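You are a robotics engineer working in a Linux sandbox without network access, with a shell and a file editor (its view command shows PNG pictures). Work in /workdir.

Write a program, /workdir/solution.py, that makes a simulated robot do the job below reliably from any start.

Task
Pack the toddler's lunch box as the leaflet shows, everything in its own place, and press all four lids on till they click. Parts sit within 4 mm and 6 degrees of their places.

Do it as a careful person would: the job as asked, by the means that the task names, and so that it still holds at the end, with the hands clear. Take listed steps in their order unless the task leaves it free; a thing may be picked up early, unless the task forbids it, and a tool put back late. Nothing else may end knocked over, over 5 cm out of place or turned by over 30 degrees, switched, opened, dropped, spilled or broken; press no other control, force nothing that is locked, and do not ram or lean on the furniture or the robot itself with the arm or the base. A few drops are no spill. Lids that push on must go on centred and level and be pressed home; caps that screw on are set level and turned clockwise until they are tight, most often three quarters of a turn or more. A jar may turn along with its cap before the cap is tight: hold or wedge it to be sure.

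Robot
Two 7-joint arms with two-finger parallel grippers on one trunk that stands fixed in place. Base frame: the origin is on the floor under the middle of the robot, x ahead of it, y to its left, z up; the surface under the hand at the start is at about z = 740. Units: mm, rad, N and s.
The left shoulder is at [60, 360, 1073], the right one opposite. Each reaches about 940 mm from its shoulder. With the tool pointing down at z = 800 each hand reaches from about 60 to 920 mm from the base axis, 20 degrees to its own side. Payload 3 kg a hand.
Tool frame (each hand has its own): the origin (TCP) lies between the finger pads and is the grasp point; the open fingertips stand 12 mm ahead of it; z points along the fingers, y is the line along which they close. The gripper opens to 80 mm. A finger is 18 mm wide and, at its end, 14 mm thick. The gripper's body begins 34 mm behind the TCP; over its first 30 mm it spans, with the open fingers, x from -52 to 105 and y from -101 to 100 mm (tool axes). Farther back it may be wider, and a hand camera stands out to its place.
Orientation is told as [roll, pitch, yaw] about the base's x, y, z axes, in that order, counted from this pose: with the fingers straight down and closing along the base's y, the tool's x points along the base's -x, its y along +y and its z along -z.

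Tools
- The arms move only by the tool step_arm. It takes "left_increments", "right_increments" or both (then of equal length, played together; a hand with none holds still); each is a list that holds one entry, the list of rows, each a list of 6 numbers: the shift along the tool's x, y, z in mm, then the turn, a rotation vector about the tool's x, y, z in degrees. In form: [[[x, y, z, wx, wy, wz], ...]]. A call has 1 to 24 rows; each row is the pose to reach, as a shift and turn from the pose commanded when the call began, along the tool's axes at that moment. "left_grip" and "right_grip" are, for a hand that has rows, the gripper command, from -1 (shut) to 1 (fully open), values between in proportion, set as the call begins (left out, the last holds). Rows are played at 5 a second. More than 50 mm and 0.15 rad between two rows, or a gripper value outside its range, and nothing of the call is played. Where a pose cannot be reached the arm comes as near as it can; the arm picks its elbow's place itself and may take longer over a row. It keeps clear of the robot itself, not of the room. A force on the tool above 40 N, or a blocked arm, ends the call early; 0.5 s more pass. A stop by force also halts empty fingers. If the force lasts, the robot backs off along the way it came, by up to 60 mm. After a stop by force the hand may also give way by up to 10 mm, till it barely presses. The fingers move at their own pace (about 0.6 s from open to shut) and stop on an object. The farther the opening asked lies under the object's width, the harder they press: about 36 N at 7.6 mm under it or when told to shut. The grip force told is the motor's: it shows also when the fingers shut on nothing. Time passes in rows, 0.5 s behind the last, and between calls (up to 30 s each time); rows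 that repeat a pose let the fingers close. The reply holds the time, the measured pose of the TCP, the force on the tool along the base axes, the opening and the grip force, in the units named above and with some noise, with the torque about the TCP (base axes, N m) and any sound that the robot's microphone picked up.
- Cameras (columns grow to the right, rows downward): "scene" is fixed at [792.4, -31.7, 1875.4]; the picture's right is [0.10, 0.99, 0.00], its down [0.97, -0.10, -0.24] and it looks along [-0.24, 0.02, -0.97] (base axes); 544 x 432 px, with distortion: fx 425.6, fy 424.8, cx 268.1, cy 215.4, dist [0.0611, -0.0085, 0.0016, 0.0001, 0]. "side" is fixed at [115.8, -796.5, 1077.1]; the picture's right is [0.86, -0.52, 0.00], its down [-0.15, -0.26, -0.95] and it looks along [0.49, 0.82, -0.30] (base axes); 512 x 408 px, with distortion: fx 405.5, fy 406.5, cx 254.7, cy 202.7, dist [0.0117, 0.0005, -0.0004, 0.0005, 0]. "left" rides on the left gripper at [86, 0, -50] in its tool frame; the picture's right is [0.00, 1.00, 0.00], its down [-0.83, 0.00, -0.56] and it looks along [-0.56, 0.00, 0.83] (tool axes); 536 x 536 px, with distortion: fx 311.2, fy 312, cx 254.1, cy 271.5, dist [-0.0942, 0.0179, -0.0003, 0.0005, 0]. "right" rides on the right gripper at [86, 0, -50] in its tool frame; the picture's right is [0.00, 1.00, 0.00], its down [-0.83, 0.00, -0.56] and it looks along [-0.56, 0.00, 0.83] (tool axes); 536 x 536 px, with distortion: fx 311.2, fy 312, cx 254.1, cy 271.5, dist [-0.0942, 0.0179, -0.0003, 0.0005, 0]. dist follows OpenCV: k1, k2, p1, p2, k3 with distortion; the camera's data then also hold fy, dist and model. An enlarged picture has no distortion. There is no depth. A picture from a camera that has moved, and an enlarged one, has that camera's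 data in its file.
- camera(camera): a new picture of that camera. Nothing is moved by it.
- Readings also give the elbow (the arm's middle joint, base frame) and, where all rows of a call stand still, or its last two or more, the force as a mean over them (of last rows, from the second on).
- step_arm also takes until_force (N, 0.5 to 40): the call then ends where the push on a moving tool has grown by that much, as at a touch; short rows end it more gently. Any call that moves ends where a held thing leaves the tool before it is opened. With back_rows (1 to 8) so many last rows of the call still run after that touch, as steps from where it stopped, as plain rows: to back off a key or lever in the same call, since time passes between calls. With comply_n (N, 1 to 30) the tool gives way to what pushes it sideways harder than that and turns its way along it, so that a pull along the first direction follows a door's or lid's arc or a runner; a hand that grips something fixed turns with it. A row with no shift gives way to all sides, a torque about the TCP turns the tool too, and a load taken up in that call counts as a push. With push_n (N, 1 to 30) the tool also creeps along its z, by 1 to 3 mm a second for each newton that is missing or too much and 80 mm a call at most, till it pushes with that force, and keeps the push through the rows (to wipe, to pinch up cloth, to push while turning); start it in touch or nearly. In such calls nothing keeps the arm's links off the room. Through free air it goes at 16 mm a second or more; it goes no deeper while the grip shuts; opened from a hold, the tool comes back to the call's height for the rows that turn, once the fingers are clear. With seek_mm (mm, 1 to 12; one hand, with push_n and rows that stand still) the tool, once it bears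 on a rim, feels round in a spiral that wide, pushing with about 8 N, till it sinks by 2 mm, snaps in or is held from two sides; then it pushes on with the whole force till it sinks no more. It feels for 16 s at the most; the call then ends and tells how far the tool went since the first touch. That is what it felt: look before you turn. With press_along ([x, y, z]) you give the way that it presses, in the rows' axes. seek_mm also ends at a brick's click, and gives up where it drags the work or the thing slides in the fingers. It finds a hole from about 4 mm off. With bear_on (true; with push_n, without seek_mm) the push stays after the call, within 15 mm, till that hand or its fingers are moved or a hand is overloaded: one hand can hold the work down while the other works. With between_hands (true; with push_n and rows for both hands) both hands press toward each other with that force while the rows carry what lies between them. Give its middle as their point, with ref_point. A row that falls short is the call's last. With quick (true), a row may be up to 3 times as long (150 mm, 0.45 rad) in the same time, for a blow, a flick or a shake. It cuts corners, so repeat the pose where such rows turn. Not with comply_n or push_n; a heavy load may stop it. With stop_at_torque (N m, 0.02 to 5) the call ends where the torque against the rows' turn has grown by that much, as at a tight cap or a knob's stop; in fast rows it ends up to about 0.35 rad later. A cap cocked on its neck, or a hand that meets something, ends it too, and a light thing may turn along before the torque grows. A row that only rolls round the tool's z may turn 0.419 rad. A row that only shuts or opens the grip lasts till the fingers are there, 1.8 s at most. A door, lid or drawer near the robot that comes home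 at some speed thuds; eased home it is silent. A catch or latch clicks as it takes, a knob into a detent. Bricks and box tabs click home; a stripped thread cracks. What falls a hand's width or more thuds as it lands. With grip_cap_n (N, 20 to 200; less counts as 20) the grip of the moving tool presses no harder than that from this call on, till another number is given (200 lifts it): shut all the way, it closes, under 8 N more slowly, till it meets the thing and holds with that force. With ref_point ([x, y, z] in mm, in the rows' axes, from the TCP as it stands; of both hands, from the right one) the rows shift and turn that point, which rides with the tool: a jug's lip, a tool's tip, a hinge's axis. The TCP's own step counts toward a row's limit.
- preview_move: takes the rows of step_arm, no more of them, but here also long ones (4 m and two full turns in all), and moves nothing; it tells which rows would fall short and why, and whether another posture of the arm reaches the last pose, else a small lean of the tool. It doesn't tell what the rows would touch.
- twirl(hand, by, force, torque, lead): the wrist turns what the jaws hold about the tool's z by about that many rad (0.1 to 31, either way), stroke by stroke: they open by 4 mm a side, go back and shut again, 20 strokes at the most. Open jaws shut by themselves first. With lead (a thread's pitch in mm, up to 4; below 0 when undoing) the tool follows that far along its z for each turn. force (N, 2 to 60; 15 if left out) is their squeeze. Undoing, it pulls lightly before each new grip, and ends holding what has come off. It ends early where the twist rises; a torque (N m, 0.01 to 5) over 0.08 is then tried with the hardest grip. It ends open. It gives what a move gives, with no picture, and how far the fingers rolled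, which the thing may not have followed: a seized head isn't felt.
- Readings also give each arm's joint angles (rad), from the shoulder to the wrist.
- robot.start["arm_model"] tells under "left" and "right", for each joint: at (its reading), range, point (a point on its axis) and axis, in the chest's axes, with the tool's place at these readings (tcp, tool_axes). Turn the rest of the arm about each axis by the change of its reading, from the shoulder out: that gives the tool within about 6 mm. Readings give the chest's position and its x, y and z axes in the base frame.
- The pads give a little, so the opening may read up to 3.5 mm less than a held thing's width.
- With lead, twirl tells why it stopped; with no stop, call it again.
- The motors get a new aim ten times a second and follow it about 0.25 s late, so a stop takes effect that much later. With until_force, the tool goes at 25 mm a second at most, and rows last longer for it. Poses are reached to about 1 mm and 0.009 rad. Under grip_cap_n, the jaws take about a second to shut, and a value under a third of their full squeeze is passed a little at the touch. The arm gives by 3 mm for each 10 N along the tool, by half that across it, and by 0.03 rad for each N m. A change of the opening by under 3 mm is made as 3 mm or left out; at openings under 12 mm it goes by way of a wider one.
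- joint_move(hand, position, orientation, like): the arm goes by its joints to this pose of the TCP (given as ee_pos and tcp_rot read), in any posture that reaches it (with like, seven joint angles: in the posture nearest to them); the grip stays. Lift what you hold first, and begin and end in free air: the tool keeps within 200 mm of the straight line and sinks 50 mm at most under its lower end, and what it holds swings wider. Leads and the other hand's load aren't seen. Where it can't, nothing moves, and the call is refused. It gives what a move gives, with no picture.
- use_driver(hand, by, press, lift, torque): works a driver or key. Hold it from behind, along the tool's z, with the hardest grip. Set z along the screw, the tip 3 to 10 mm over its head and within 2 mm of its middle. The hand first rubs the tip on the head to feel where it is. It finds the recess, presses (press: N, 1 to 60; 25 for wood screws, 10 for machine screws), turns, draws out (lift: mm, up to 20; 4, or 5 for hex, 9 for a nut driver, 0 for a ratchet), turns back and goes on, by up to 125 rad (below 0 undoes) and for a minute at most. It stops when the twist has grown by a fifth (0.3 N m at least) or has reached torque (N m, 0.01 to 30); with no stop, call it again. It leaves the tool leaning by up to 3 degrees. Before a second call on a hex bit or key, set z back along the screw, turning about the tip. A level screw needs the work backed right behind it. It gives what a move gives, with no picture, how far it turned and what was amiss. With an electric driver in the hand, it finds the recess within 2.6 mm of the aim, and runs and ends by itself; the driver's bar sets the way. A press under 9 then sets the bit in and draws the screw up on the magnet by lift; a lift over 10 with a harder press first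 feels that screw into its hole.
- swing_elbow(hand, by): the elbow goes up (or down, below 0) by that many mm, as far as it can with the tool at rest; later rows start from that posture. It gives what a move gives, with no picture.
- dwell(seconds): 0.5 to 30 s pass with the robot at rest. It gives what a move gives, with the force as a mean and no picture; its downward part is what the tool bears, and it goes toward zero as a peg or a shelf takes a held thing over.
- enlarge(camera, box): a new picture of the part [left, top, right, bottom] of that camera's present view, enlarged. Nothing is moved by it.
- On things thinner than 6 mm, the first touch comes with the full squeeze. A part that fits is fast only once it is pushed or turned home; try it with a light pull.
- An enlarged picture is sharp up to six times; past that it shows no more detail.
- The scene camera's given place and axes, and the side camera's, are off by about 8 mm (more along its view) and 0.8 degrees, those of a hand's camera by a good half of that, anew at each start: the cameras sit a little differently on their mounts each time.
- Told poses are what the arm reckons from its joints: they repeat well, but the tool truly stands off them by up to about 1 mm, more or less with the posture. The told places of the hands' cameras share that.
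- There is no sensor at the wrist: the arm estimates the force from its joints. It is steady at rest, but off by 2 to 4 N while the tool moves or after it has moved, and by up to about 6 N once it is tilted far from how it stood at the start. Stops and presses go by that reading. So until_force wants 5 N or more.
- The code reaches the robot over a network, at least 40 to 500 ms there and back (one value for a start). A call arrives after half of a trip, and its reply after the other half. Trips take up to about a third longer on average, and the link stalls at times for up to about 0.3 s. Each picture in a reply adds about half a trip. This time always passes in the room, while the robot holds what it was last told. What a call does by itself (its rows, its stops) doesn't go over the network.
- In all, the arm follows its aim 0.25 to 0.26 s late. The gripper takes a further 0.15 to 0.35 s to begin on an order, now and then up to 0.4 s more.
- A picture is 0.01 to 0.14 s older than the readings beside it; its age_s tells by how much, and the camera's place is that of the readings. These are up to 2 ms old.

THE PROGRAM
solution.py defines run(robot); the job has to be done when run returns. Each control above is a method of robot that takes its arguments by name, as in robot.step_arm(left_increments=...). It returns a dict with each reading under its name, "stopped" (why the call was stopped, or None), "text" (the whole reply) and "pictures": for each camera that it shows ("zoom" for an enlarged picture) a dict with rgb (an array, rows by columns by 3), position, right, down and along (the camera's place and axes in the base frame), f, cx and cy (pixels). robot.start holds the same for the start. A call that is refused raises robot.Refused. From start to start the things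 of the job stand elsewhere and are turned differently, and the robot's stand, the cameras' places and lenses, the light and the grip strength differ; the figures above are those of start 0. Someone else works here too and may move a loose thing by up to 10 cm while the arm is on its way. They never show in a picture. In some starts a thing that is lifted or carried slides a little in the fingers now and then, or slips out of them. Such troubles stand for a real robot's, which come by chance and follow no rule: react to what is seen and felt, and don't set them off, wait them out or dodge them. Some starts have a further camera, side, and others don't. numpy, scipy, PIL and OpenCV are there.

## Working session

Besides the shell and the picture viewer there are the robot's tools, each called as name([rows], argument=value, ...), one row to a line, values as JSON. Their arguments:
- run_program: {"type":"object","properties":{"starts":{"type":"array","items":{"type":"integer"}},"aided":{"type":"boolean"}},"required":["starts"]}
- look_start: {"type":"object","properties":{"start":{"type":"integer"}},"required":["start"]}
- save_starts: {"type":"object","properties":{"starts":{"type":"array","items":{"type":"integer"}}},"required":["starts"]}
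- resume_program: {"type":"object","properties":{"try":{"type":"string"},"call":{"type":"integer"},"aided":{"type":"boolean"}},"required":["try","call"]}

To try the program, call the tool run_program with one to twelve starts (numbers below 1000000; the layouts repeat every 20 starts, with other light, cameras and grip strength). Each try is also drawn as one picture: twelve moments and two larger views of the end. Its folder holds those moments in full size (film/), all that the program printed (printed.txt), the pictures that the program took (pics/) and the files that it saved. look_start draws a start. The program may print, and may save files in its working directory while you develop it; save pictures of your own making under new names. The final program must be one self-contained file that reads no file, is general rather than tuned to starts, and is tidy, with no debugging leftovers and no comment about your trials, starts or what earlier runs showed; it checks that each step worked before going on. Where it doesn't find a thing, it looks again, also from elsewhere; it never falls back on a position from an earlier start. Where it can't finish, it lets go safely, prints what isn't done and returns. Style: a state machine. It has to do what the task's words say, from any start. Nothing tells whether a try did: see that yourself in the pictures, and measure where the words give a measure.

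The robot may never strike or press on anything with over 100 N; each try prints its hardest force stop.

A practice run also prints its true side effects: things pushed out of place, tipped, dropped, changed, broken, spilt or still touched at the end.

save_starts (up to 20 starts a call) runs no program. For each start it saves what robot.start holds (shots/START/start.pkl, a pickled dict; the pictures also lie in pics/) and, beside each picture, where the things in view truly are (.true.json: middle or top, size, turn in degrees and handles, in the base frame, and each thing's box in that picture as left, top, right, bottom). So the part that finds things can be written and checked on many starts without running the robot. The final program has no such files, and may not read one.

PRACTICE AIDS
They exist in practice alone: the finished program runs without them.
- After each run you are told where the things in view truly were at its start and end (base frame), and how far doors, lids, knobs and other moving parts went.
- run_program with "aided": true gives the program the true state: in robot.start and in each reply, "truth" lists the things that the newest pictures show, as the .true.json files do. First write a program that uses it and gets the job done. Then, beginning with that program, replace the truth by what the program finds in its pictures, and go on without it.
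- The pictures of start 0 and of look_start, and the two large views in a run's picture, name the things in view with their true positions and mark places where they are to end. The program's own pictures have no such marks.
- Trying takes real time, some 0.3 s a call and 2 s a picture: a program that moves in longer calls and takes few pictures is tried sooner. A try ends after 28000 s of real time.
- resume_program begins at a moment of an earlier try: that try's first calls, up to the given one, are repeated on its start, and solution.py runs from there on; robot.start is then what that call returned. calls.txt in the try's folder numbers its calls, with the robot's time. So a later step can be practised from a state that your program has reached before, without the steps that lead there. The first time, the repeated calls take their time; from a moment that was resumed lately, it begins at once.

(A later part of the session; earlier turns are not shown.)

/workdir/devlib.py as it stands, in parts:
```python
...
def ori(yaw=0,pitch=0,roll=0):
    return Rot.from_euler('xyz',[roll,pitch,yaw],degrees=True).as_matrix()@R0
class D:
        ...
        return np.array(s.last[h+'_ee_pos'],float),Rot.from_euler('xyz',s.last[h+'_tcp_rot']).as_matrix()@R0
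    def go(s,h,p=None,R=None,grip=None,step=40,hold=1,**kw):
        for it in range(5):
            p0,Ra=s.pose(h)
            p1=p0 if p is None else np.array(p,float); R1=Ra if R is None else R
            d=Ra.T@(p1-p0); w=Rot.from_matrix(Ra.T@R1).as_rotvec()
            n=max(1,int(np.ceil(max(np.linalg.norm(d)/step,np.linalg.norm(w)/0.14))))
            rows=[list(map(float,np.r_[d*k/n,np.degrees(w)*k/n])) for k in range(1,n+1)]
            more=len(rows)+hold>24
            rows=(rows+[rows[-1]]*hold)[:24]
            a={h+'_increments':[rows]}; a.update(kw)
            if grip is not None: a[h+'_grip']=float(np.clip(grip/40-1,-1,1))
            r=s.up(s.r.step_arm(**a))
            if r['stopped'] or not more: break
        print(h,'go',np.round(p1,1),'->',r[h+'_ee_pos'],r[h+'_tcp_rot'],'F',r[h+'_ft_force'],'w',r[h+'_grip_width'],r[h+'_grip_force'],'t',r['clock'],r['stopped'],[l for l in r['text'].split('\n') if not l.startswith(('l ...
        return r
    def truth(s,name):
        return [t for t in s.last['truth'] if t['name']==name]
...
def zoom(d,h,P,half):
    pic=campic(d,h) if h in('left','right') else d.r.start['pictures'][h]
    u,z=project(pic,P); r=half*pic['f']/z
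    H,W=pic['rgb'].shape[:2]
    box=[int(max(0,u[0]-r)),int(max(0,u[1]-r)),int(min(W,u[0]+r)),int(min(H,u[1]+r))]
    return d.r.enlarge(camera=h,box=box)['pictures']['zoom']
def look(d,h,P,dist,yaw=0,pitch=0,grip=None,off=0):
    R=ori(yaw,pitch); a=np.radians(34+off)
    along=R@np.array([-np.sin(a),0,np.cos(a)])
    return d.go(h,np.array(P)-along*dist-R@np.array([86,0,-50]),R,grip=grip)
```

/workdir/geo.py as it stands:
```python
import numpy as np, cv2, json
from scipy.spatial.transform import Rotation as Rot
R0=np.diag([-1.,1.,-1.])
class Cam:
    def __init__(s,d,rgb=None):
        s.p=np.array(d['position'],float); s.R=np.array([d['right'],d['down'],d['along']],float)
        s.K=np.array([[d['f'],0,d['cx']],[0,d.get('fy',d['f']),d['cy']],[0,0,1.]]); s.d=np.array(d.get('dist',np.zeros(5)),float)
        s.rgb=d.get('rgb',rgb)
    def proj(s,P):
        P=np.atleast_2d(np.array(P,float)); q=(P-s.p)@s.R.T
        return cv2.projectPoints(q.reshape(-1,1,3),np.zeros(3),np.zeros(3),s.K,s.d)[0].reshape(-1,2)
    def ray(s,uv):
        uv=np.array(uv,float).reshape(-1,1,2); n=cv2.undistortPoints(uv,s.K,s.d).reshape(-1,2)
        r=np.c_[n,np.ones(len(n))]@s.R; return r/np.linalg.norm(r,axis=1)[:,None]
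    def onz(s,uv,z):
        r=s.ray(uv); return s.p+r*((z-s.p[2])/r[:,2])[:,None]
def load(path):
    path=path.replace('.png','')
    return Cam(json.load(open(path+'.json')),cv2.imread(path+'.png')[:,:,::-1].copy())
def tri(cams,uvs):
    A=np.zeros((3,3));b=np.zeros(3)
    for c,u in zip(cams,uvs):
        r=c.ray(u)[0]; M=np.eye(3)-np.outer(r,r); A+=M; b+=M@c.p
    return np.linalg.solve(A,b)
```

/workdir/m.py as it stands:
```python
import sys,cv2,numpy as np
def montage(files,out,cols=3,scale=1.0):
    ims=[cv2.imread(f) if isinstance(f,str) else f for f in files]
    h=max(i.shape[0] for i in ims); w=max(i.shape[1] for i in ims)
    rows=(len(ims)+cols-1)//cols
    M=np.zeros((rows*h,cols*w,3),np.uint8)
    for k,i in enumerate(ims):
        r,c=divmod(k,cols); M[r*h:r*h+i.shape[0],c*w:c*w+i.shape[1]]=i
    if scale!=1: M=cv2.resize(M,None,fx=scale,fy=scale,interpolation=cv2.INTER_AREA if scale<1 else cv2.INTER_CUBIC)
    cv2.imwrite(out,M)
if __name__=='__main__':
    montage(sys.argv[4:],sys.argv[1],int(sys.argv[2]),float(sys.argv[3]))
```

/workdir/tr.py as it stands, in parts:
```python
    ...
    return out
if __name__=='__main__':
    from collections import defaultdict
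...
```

View /workdir/a.png

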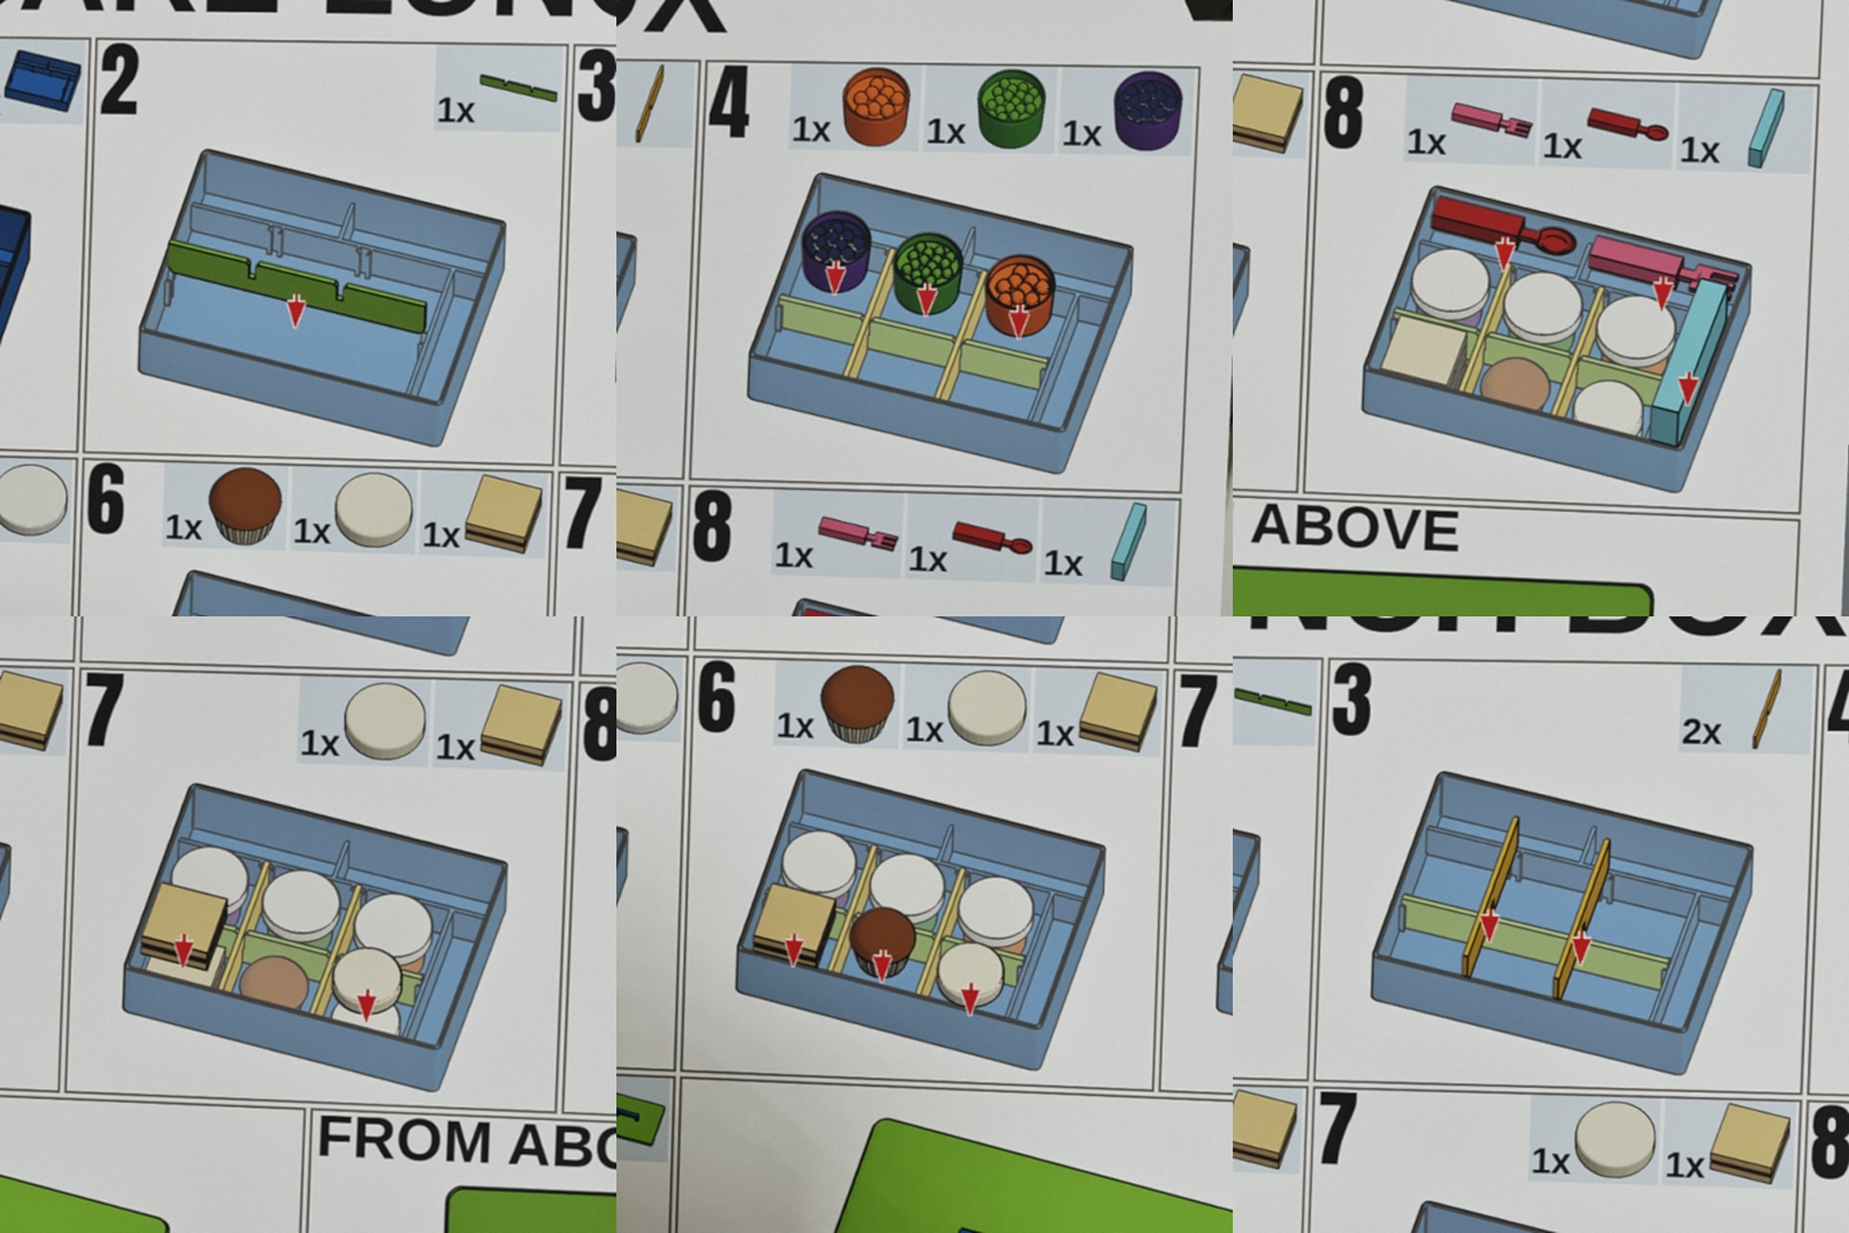

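View /workdir/b.png

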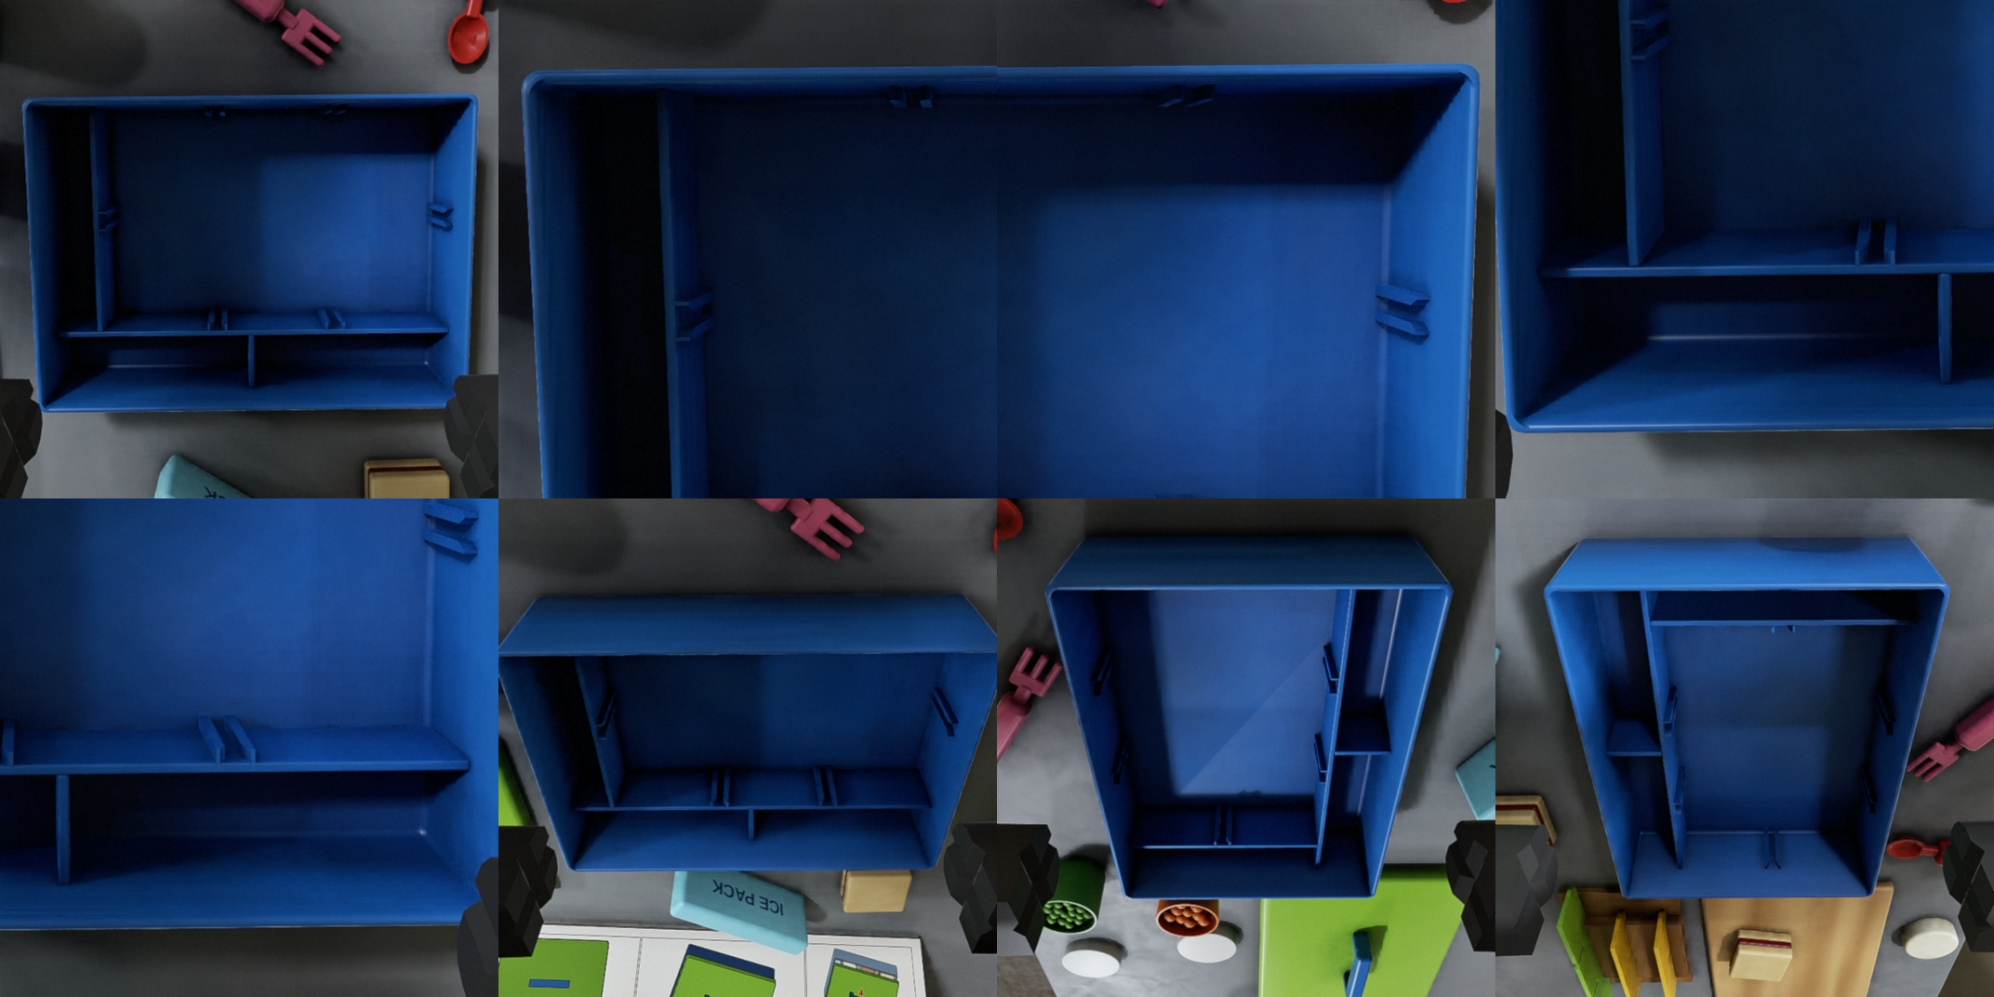

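View /workdir/c.png

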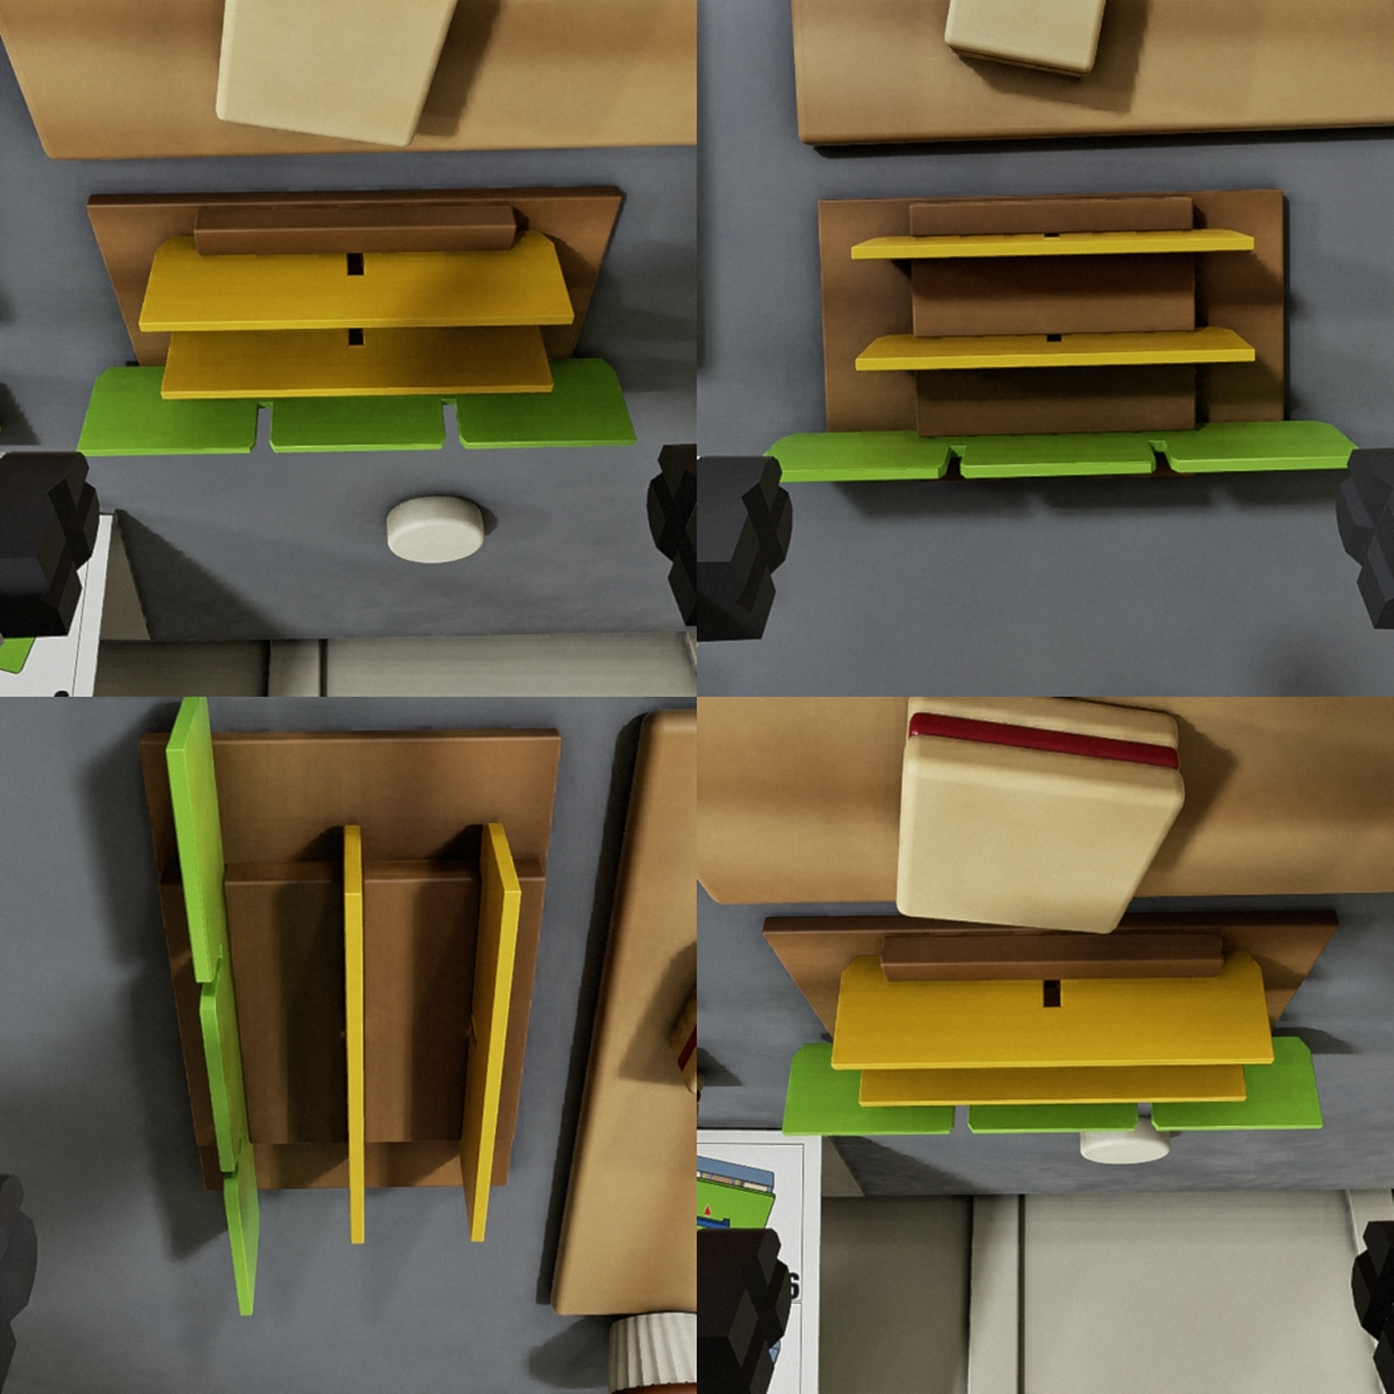

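```bash
cd /workdir; cat > meas.py <<'E'
from geo import *; from m import montage
from scipy.optimize import least_squares
from scipy.ndimage import map_coordinates, distance_transform_edt
import copy
def adj(c,x):
    c=copy.copy(c); c.p=c.p+c.R.T@x[:3]; c.R=Rot.from_rotvec(x[3:6]).as_matrix()@c.R; return c
P='runs/005_start0/pics/'
cams=[load(P+n+'_zoom') for n in ['011','018','020','023','012','013','014','015']]
def blue(rgb):
    f=cv2.GaussianBlur(rgb,(0,0),.7).astype(float); return (f[...,2]-f[...,0])/(f[...,2]+f[...,0]+10)
def rrect(a,b,r,n=5):
    o=[]
    for k,(sx,sy) in enumerate([(1,1),(-1,1),(-1,-1),(1,-1)]):
        for t in np.linspace(0,np.pi/2,n)+k*np.pi/2: o.append([sx*(a-r)+r*np.cos(t),sy*(b-r)+r*np.sin(t)])
    return np.array(o)
def hulld(pts,uv):
    h=uv[cv2.convexHull(uv.astype('f4'),returnPoints=False).ravel()]
    e=np.roll(h,-1,0)-h; n=np.c_[e[:,1],-e[:,0]]/np.linalg.norm(e,axis=1)[:,None]
    return ((pts[:,None]-h)*n).sum(2).max(1)
cont=[]
for c in cams:
    m=(blue(c.rgb)>.33).astype('u1'); m=cv2.morphologyEx(m,cv2.MORPH_OPEN,np.ones((3,3)))
    k=max(cv2.findContours(m,cv2.RETR_EXTERNAL,cv2.CHAIN_APPROX_NONE)[0],key=cv2.contourArea)[:,0].astype(float)
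    cont.append(k[(k.min(1)>3)&(k.max(1)<532)][::4])
def model(x):
    q=rrect(86,119,4); a=x[8]; q=q@np.array([[np.cos(a),np.sin(a)],[-np.sin(a),np.cos(a)]])+[645+x[6],50+x[7]]
    return np.r_[np.c_[q,np.full(len(q),740+x[9])],np.c_[q,np.full(len(q),796+x[9])]]
def res(x):
    return np.concatenate([hulld(k,adj(c,x).proj(model(x)))+.5 for c,k in zip(cams[:4],cont[:4])]+[x[9:10]*5])
r=least_squares(res,np.zeros(10),loss='cauchy',f_scale=1.,x_scale=[1,1,1,.003,.003,.003,1,1,.01,1]); x=r.x
print(np.round(x,4),np.percentile(abs(r.fun),[50,80,90]))
cams=[adj(c,x) for c in cams]
def rect(c,z,cx=645+x[6],cy=50+x[7],hw=(92,125),s=4):
    X,Y=np.meshgrid(np.arange(-hw[0],hw[0],1/s),np.arange(-hw[1],hw[1],1/s),indexing='ij')
    uv=c.proj(np.c_[X.ravel()+cx,Y.ravel()+cy,np.full(X.size,z)]).astype('f4')
    im=cv2.remap(c.rgb,uv[:,0].reshape(X.shape),uv[:,1].reshape(X.shape),cv2.INTER_CUBIC)
    return im
if __name__=='__main__':
    # corresponding points, picked in the montage
    def T(*a): print(np.round(tri([cams[i] for i,_ in a],[u for _,u in a])-[645+x[6],50+x[7],0],1))
    S=.93
    def mp(i,u,v):
        order=[0,4,5,6,7,1,2,3]; k=order.index(i); return (i,(np.array([u,v])/S-[536*(k%4),536*(k//4)]))
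    T(mp(0,251,335),mp(1,751,811),mp(2,1336,752),mp(3,1660,755))
    T(mp(0,251,386),mp(1,751,839),mp(2,1390,752),mp(3,1606,754))
    T(mp(0,100,330),mp(1,609,806),mp(2,1316,845),mp(3,1651,622))
    T(mp(0,447,331),mp(1,931,807),mp(3,1680,866))
    outs=[]
    for z in (776,779):
        im=np.zeros_like(rect(cams[0],z))
        for k,(sx,sy) in zip([4,5,6,7],[(0,0),(0,1),(1,0),(1,1)]):
            r_=rect(cams[k],z); a,b=im.shape[0]*6//11,im.shape[1]//2
            sl=(slice(a,None) if sx else slice(0,a),slice(b,None) if sy else slice(0,b)); im[sl]=r_[sl]
        im=(255*(im/255.)**.55).astype('u1')[:,:,::-1].copy()
        for t in range(-120,121,10):
            for u in range(-90,91,10):
                cv2.circle(im,((t+125)*4,(u+92)*4),1,(0,255,255),-1)
            cv2.putText(im,str(t),((t+125)*4-12,12),0,.4,(0,255,255))
        for u in range(-90,91,10): cv2.putText(im,str(u),(0,(u+92)*4+4),0,.4,(0,255,255))
        outs.append(im)
    montage(outs,'a.png',2)
E
python3 meas.py
```

```text
[-1.0151 -1.5885 -3.5929  0.0055 -0.0038 -0.0116  1.0406  0.3735 -0.0044
  2.1566] [0.66313371 1.1971449  1.59579849]
[ 5.100e+01 -1.000e-01  7.783e+02]
[ 8.280e+01 -5.000e-01  7.774e+02]
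[ 46.2 -90.3 777.4]
[ 49.6 115.3 777.9]
```

View /workdir/a.png

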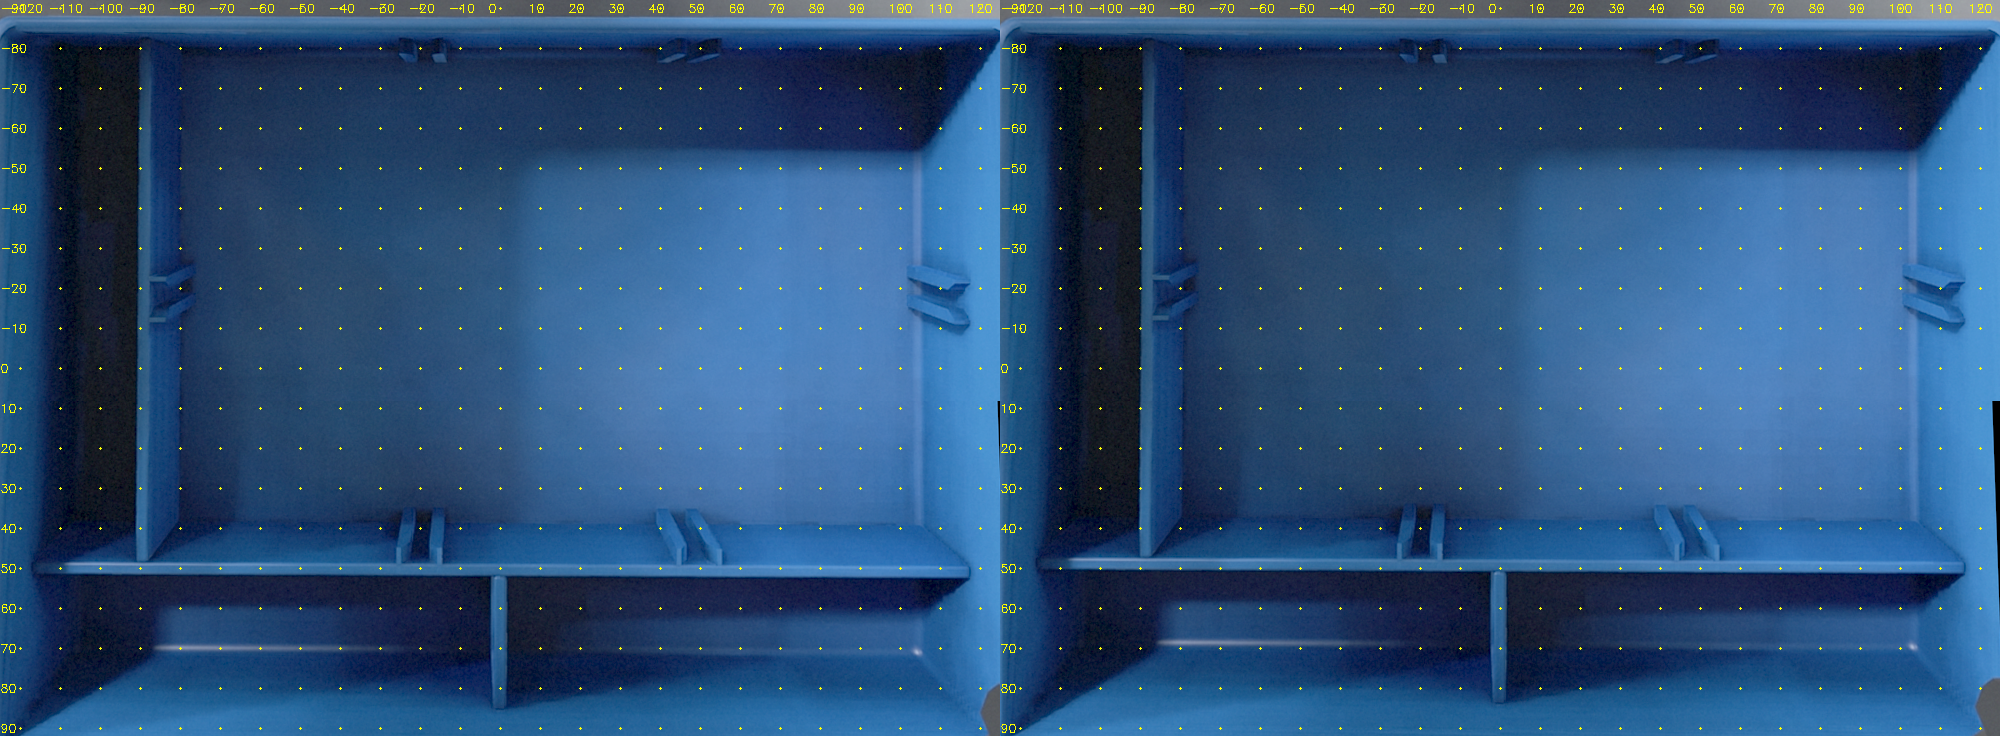

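```bash
cd /workdir; cat devlib.py > solution.py; cat >> solution.py <<'E'
import builtins
def run(robot):
    d=D(robot)
    p=builtins.print; builtins.print=lambda *a:None
    C=lambda n,i=0: np.array(d.truth(n)[i]['centre']) if 0 else np.array([t for t in robot.start['truth'] if t['name']==n][i]['centre'])
    c=C('purple snack pot'); look(d,'right',c,230,0,-20,off=8); zoom(d,'right',c,40)
    c=C('snack pot lid'); zoom(d,'right',c,40)
    c=np.array([750,-250,760]); look(d,'right',c,300,0,-20,off=8); zoom(d,'right',c,130); zoom(d,'right',c,55)
    c=C('chunky fork'); d.go('left',[500,400,1000]); look(d,'right',c,250,-36,0,off=15); zoom(d,'right',c,60)
    d.go('right',[500,-300,1000],ori())
    c=C('chunky spoon'); look(d,'left',c,250,79,0,off=15); zoom(d,'left',c,60)
    c=C('mini muffin'); look(d,'left',c,230,0,-20,off=8); zoom(d,'left',c,40)
    c=C('rice cake'); look(d,'left',c,230,0,-20,off=8); zoom(d,'left',c,40)
    d.go('left',[650,100,950],ori(0),grip=40)
    c=np.array([650,100,975.])
    look(d,'right',c,330,90,-56,off=15); zoom(d,'right',c,50); zoom(d,'right',c+[0,0,50],150)
    d.go('left',[650,100,950],ori(90),grip=40); zoom(d,'right',c,50); zoom(d,'right',c+[0,0,50],150)
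    p(d.last['text'])
    builtins.print=p
E
```

```text
(no output)
```

run_program(starts=[0], aided=true)

```text
start 0: the program ran to its end; ended at 28 s after 23 calls; force stops 0; side effects: none; picture: runs/006_start0/film.png
truly, at the start (base frame, mm): lunch box middle [645.0, 50.0, 768.0], turned -90.0 degrees; long divider middle [792.0, 333.0, 764.0], turned -90.0 degrees; short divider middle [720.0, 332.0, 764.0], turned -90.0 degrees; short divider middle [756.0, 332.0, 764.0], turned -90.0 degrees; purple snack pot middle [623.0, -435.0, 759.0], turned -27.0 degrees; green snack pot middle [502.0, -125.0, 759.0], turned -134.0 degrees; orange snack pot middle [596.0, -131.0, 759.0], turned 84.0 degrees; sandwich square middle [634.0, 326.0, 761.0], turned 79.0 degrees; rice cake middle [474.0, 323.0, 748.0], turned 4.0 degrees; sandwich square middle [820.0, 151.0, 751.0], turned -89.0 degrees; rice cake middle [937.0, 374.0, 748.0], turned -171.0 degrees; mini muffin middle [636.0, 508.0, 765.0], turned 100.0 degrees; ice pack middle [828.0, 42.0, 763.0], turned 57.0 degrees; chunky spoon middle [485.0, 190.0, 748.0], turned -11.0 degrees; chunky fork middle [498.0, 59.0, 748.0], turned 54.0 degrees; snack pot lid middle [518.0, -432.0, 745.0], turned -78.0 degrees
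truly, at the end (base frame, mm): lunch box middle [645.0, 50.0, 768.0], turned -90.0 degrees; long divider middle [792.0, 333.0, 764.0], turned -90.0 degrees; short divider middle [720.0, 332.0, 764.0], turned -90.0 degrees; short divider middle [756.0, 332.0, 764.0], turned -90.0 degrees; purple snack pot middle [623.0, -435.0, 759.0], turned -27.0 degrees; green snack pot middle [502.0, -125.0, 759.0], turned -134.0 degrees; orange snack pot middle [596.0, -131.0, 759.0], turned 84.0 degrees; sandwich square middle [634.0, 326.0, 761.0], turned 79.0 degrees; rice cake middle [474.0, 323.0, 748.0], turned 4.0 degrees; sandwich square middle [820.0, 151.0, 751.0], turned -89.0 degrees; rice cake middle [937.0, 374.0, 748.0], turned -171.0 degrees; mini muffin middle [636.0, 508.0, 765.0], turned 100.0 degrees; ice pack middle [828.0, 42.0, 763.0], turned 57.0 degrees; chunky spoon middle [485.0, 190.0, 748.0], turned -11.0 degrees; chunky fork middle [498.0, 59.0, 748.0], turned 54.0 degrees; snack pot lid middle [518.0, -432.0, 745.0], turned -78.0 degrees
clock: 28.0
left_ee_pos: [503.6, 214.7, 890.4]
left_tcp_rot: [-0.009, -0.192, 0.032]
left_ft_force: [-1.4, 1.5, -0.7]
left_moment: [-0.29, 0.05, 0.02]
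left_grip_width: 40.0
left_grip_force: 0.1
left_joint angles: [0.19, 0.387, 0.222, 2.025, 2.857, -0.578, -2.496]
left_elbow: [246.9, 306.2, 1335.0]
left hand out of reach, approached as far as the arm can: row 1 (row 1: joint 5, 6 at its end (1 is at the shoulder); short by 14.0 mm and 0.105 rad)
right_ee_pos: [649.4, -129.2, 933.1]
right_tcp_rot: [0.003, -0.979, 1.569]
right_ft_force: [-1.8, 0.0, 0.3]
right_moment: [-0.05, -0.13, -0.08]
right_grip_width: 80.0
right_grip_force: 0.1
right_joint angles: [2.135, -1.335, -1.796, 2.035, -0.499, 0.6, -1.216]
right_elbow: [294.0, -580.1, 1128.7]
left joints allow a turn about the tool's z of: [1.222, -4.538]
chest position: [-0.0, -0.0, 1073.2]
chest axes: [[1.0, 0.0, -0.0001], [0.0, 1.0, 0.0001], [0.0001, -0.0001, 1.0]]
```

```bash
cd /workdir; python3 -c "
from m import *; import glob
f=sorted(glob.glob('runs/006_start0/pics/*zoom.png')); print(f)
montage(f[:8],'a.png',4,.8)
"
```

```text
['runs/006_start0/pics/002_zoom.png', 'runs/006_start0/pics/003_zoom.png', 'runs/006_start0/pics/005_zoom.png', 'runs/006_start0/pics/006_zoom.png', 'runs/006_start0/pics/010_zoom.png', 'runs/006_start0/pics/014_zoom.png', 'runs/006_start0/pics/017_zoom.png', 'runs/006_start0/pics/019_zoom.png', 'runs/006_start0/pics/023_zoom.png', 'runs/006_start0/pics/024_zoom.png', 'runs/006_start0/pics/026_zoom.png', 'runs/006_start0/pics/027_zoom.png']
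```

View /workdir/a.png

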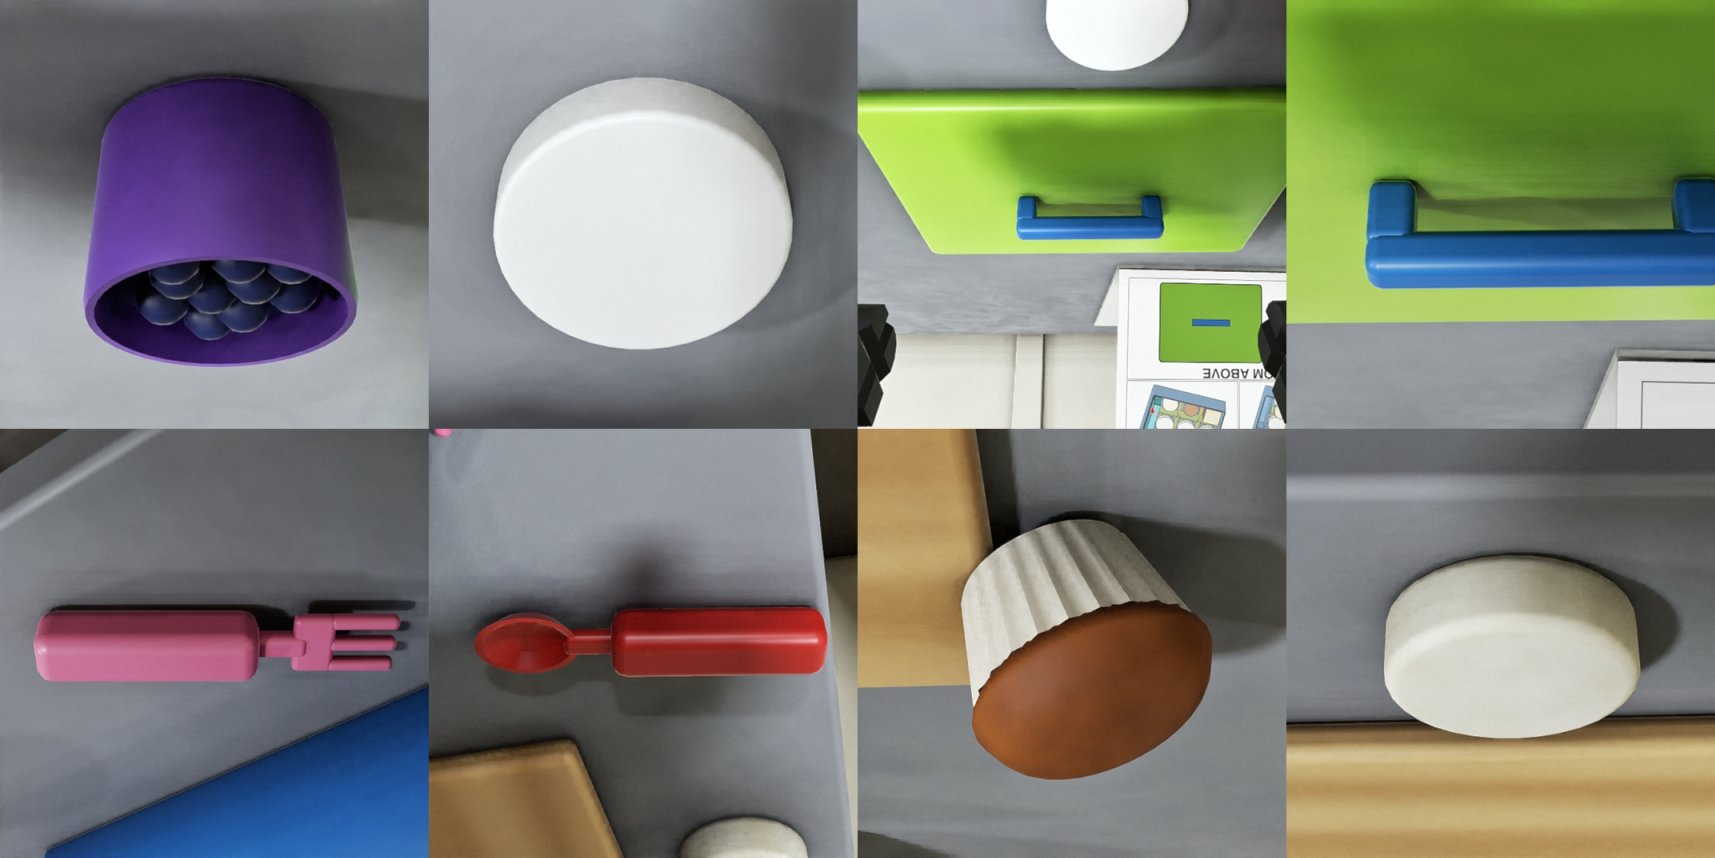

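```bash
cd /workdir; python3 - <<'E'
s=open('devlib.py').read()
s=s.replace("""print(h,'go',np.round(p1,1),'->',r[h+'_ee_pos'],r[h+'_tcp_rot'],'F',r[h+'_ft_force'],'w',r[h+'_grip_width'],r[h+'_grip_force'],'t',r['clock'],r['stopped'],[l for l in r['text'].split('\\n') if not l.startswith(('left_','right_','chest','clock'))])""",
"""extra=[l for l in r['text'].split('\\n') if not l.startswith(('left_','right_','chest','clock')) and 'joints allow' not in l]
        if v or extra or r['stopped']: print(v or '',np.round(p1,1),'->',r[h+'_ee_pos'],'F',r[h+'_ft_force'],'w',r[h+'_grip_width'],r[h+'_grip_force'],r['stopped'] or '',extra or '')""").replace("hold=1,**kw","hold=1,v=None,**kw")
s+='''
def tru(d,n,i=0): 
    t=[t for t in d.r.start['truth'] if t['name']==n][i]; return np.array(t['centre']),t['yaw']
def now(d,n):
    r=d.r.camera(camera='scene'); print('   NOW',[(t['name'],t['centre'],t['yaw'],t['tilt']) for t in r['truth'] if n in t['name']])
'''
open('devlib.py','w').write(s)
E
cat devlib.py > solution.py; cat >> solution.py <<'E'
def run(robot):
    d=D(robot)
    B,_=tru(d,'lunch box')
    d.go('right',[400,-400,930],ori(-30),grip=40); zoom(d,'side',[400,-400,950],55); zoom(d,'side',[400,-400,990],150)
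    d.go('right',[400,-400,930],ori(60),grip=40); zoom(d,'side',[400,-400,950],55); zoom(d,'side',[400,-400,990],150)
    d.go('right',[400,-400,1000],ori(0),grip=40)
    h='left'
    for name,i,uv,yaw in [('long divider',0,(-18,14.5),90),('short divider',1,(-18,-20),0),('short divider',0,(-18,49),0)]:
        c,_=tru(d,name,i)
        d.go(h,[c[0],c[1],840],ori(90),grip=22)
        d.go(h,[c[0],c[1],778],ori(90),step=20,v='down')
        d.go(h,grip=0,hold=4,v='grip')
        d.go(h,[c[0],c[1],850],ori(90),step=20,v='up')
        x,y=B[0]+uv[0],B[1]+uv[1]
        d.go(h,[x,y,850],ori(yaw))
        d.go(h,[x,y,820],ori(yaw),v='over'); robot.camera(camera=h)
        d.go(h,[x,y,772],ori(yaw),step=5,until_force=12,v='insert')
        d.go(h,grip=20,hold=2,v='open')
        d.go(h,[x,y,860],ori(yaw)); now(d,name)
    d.go(h,[500,400,950],ori(0),grip=80)
    h='right'
    for name,v_ in [('purple snack pot',83.5),('green snack pot',14.5),('orange snack pot',-54.5)]:
        c,_=tru(d,name)
        d.go(h,[c[0],c[1],850],ori(90),grip=70)
        d.go(h,[c[0],c[1],782],ori(90),step=20,v='down')
        d.go(h,grip=44,hold=4,v='grip')
        d.go(h,[c[0],c[1],860],ori(90),step=20,v='up')
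        x,y=B[0]+15.5,B[1]+v_
        d.go(h,[x,y,860],ori(90))
        d.go(h,[x,y,810],ori(90),v='over'); robot.camera(camera=h)
        d.go(h,[x,y,780],ori(90),step=3,until_force=6,v='insert')
        d.go(h,grip=56,hold=2,v='open')
        d.go(h,[x,y,860],ori(90)); now(d,name)
    robot.camera(camera=h)
E
```

```text
(no output)
```

run_program(starts=[0], aided=true)

```text
start 0: the program ran to its end; ended at 112 s after 75 calls; force stops 0; side effects: none; picture: runs/007_start0/film.png
truly, at the start (base frame, mm): lunch box middle [645.0, 50.0, 768.0], turned -90.0 degrees; long divider middle [792.0, 333.0, 764.0], turned -90.0 degrees; short divider middle [720.0, 332.0, 764.0], turned -90.0 degrees; short divider middle [756.0, 332.0, 764.0], turned -90.0 degrees; purple snack pot middle [623.0, -435.0, 759.0], turned -27.0 degrees; green snack pot middle [502.0, -125.0, 759.0], turned -134.0 degrees; orange snack pot middle [596.0, -131.0, 759.0], turned 84.0 degrees; sandwich square middle [634.0, 326.0, 761.0], turned 79.0 degrees; rice cake middle [474.0, 323.0, 748.0], turned 4.0 degrees; sandwich square middle [820.0, 151.0, 751.0], turned -89.0 degrees; rice cake middle [937.0, 374.0, 748.0], turned -171.0 degrees; mini muffin middle [636.0, 508.0, 765.0], turned 100.0 degrees; ice pack middle [828.0, 42.0, 763.0], turned 57.0 degrees; chunky spoon middle [485.0, 190.0, 748.0], turned -11.0 degrees; chunky fork middle [498.0, 59.0, 748.0], turned 54.0 degrees; snack pot lid middle [518.0, -432.0, 745.0], turned -78.0 degrees
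truly, at the end (base frame, mm): lunch box middle [646.0, 50.0, 768.0], turned -90.0 degrees; long divider middle [627.0, 65.0, 762.0], turned -90.0 degrees; short divider middle [628.0, 99.0, 762.0], turned -180.0 degrees; short divider middle [628.0, 30.0, 762.0], turned -180.0 degrees; purple snack pot middle [661.0, 134.0, 763.0], turned -28.0 degrees; green snack pot middle [661.0, 65.0, 763.0], turned -134.0 degrees; orange snack pot middle [661.0, -5.0, 763.0], turned 84.0 degrees; sandwich square middle [634.0, 326.0, 761.0], turned 79.0 degrees; rice cake middle [474.0, 323.0, 748.0], turned 4.0 degrees; sandwich square middle [820.0, 151.0, 751.0], turned -89.0 degrees; rice cake middle [937.0, 374.0, 748.0], turned -171.0 degrees; mini muffin middle [636.0, 508.0, 765.0], turned 100.0 degrees; ice pack middle [828.0, 42.0, 763.0], turned 57.0 degrees; chunky spoon middle [485.0, 190.0, 748.0], turned -11.0 degrees; chunky fork middle [498.0, 59.0, 748.0], turned 54.0 degrees; snack pot lid middle [518.0, -432.0, 745.0], turned -78.0 degrees
  
up [ 623. -435.  860.] -> [623.7, -435.0, 860.3] F [0.4, 2.4, -1.9] w 48.4 20.9  
over [660.5 133.5 810. ] -> [660.7, 133.2, 809.7] F [-0.2, 1.4, 0.0] w 48.4 21.0  
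insert [660.5 133.5 780. ] -> [661.2, 133.2, 791.9] F [-0.1, 1.7, 0.2] w 48.4 21.1 stopped in row 9 (right hand): the force on the tool changed by as much as was asked; the commanded pose now lies on the row's line, as far along as the tool got ["stopped in row 9 (right hand): the force on the tool changed by as much as was asked; the commanded pose now lies on the row's line, as far along as the tool got"]
open [661.2 133.2 791.9] -> [661.2, 133.3, 791.9] F [-0.1, 1.8, -0.2] w 56.5 0.0  
   NOW [('purple snack pot', [661.0, 134.0, 763.0], -28.0, 0)]
down [ 502. -125.  782.] -> [502.3, -125.1, 781.6] F [-0.8, 0.9, 0.1] w 70.5 0.0  
grip [ 502.3 -125.1  781.6] -> [502.2, -125.0, 781.7] F [0.0, 0.8, 0.2] w 48.9 20.9  
up [ 502. -125.  860.] -> [501.9, -125.3, 859.8] F [0.1, 3.1, -3.0] w 48.9 21.1  
over [660.5  64.5 810. ] -> [660.3, 64.8, 810.0] F [0.4, 2.5, -0.6] w 48.9 21.2  
insert [660.5  64.5 780. ] -> [661.3, 64.7, 791.8] F [-0.8, 2.1, 0.7] w 48.9 20.8 stopped in row 9 (right hand): the force on the tool changed by as much as was asked; the commanded pose now lies on the row's line, as far along as the tool got ["stopped in row 9 (right hand): the force on the tool changed by as much as was asked; the commanded pose now lies on the row's line, as far along as the tool got"]
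open [661.3  64.7 791.8] -> [661.2, 64.7, 791.8] F [-0.8, 1.3, 0.6] w 55.9 0.0  
   NOW [('green snack pot', [661.0, 65.0, 763.0], -134.0, 0)]
down [ 596. -131.  782.] -> [596.5, -130.4, 782.3] F [0.6, 1.1, -0.2] w 69.9 0.2  
grip [ 596.5 -130.4  782.3] -> [596.6, -130.4, 782.2] F [0.8, 1.2, -0.1] w 48.6 21.4  
up [ 596. -131.  860.] -> [595.5, -131.2, 860.1] F [-0.3, 1.3, -2.4] w 48.6 20.6  
over [660.5  -4.5 810. ] -> [660.6, -4.5, 810.2] F [-0.1, 1.6, -1.3] w 48.6 21.6  
insert [660.5  -4.5 780. ] -> [661.2, -4.4, 791.9] F [-0.1, 0.9, -0.5] w 48.6 21.5 stopped in row 9 (right hand): the force on the tool changed by as much as was asked; the commanded pose now lies on the row's line, as far along as the tool got ["stopped in row 9 (right hand): the force on the tool changed by as much as was asked; the commanded pose now lies on the row's line, as far along as the tool got"]
open [661.2  -4.4 791.9] -> [661.0, -4.2, 791.8] F [2.0, 1.0, -0.2] w 55.6 0.0  
   NOW [('orange snack pot', [661.0, -5.0, 763.0], 84.0, 0)]
```

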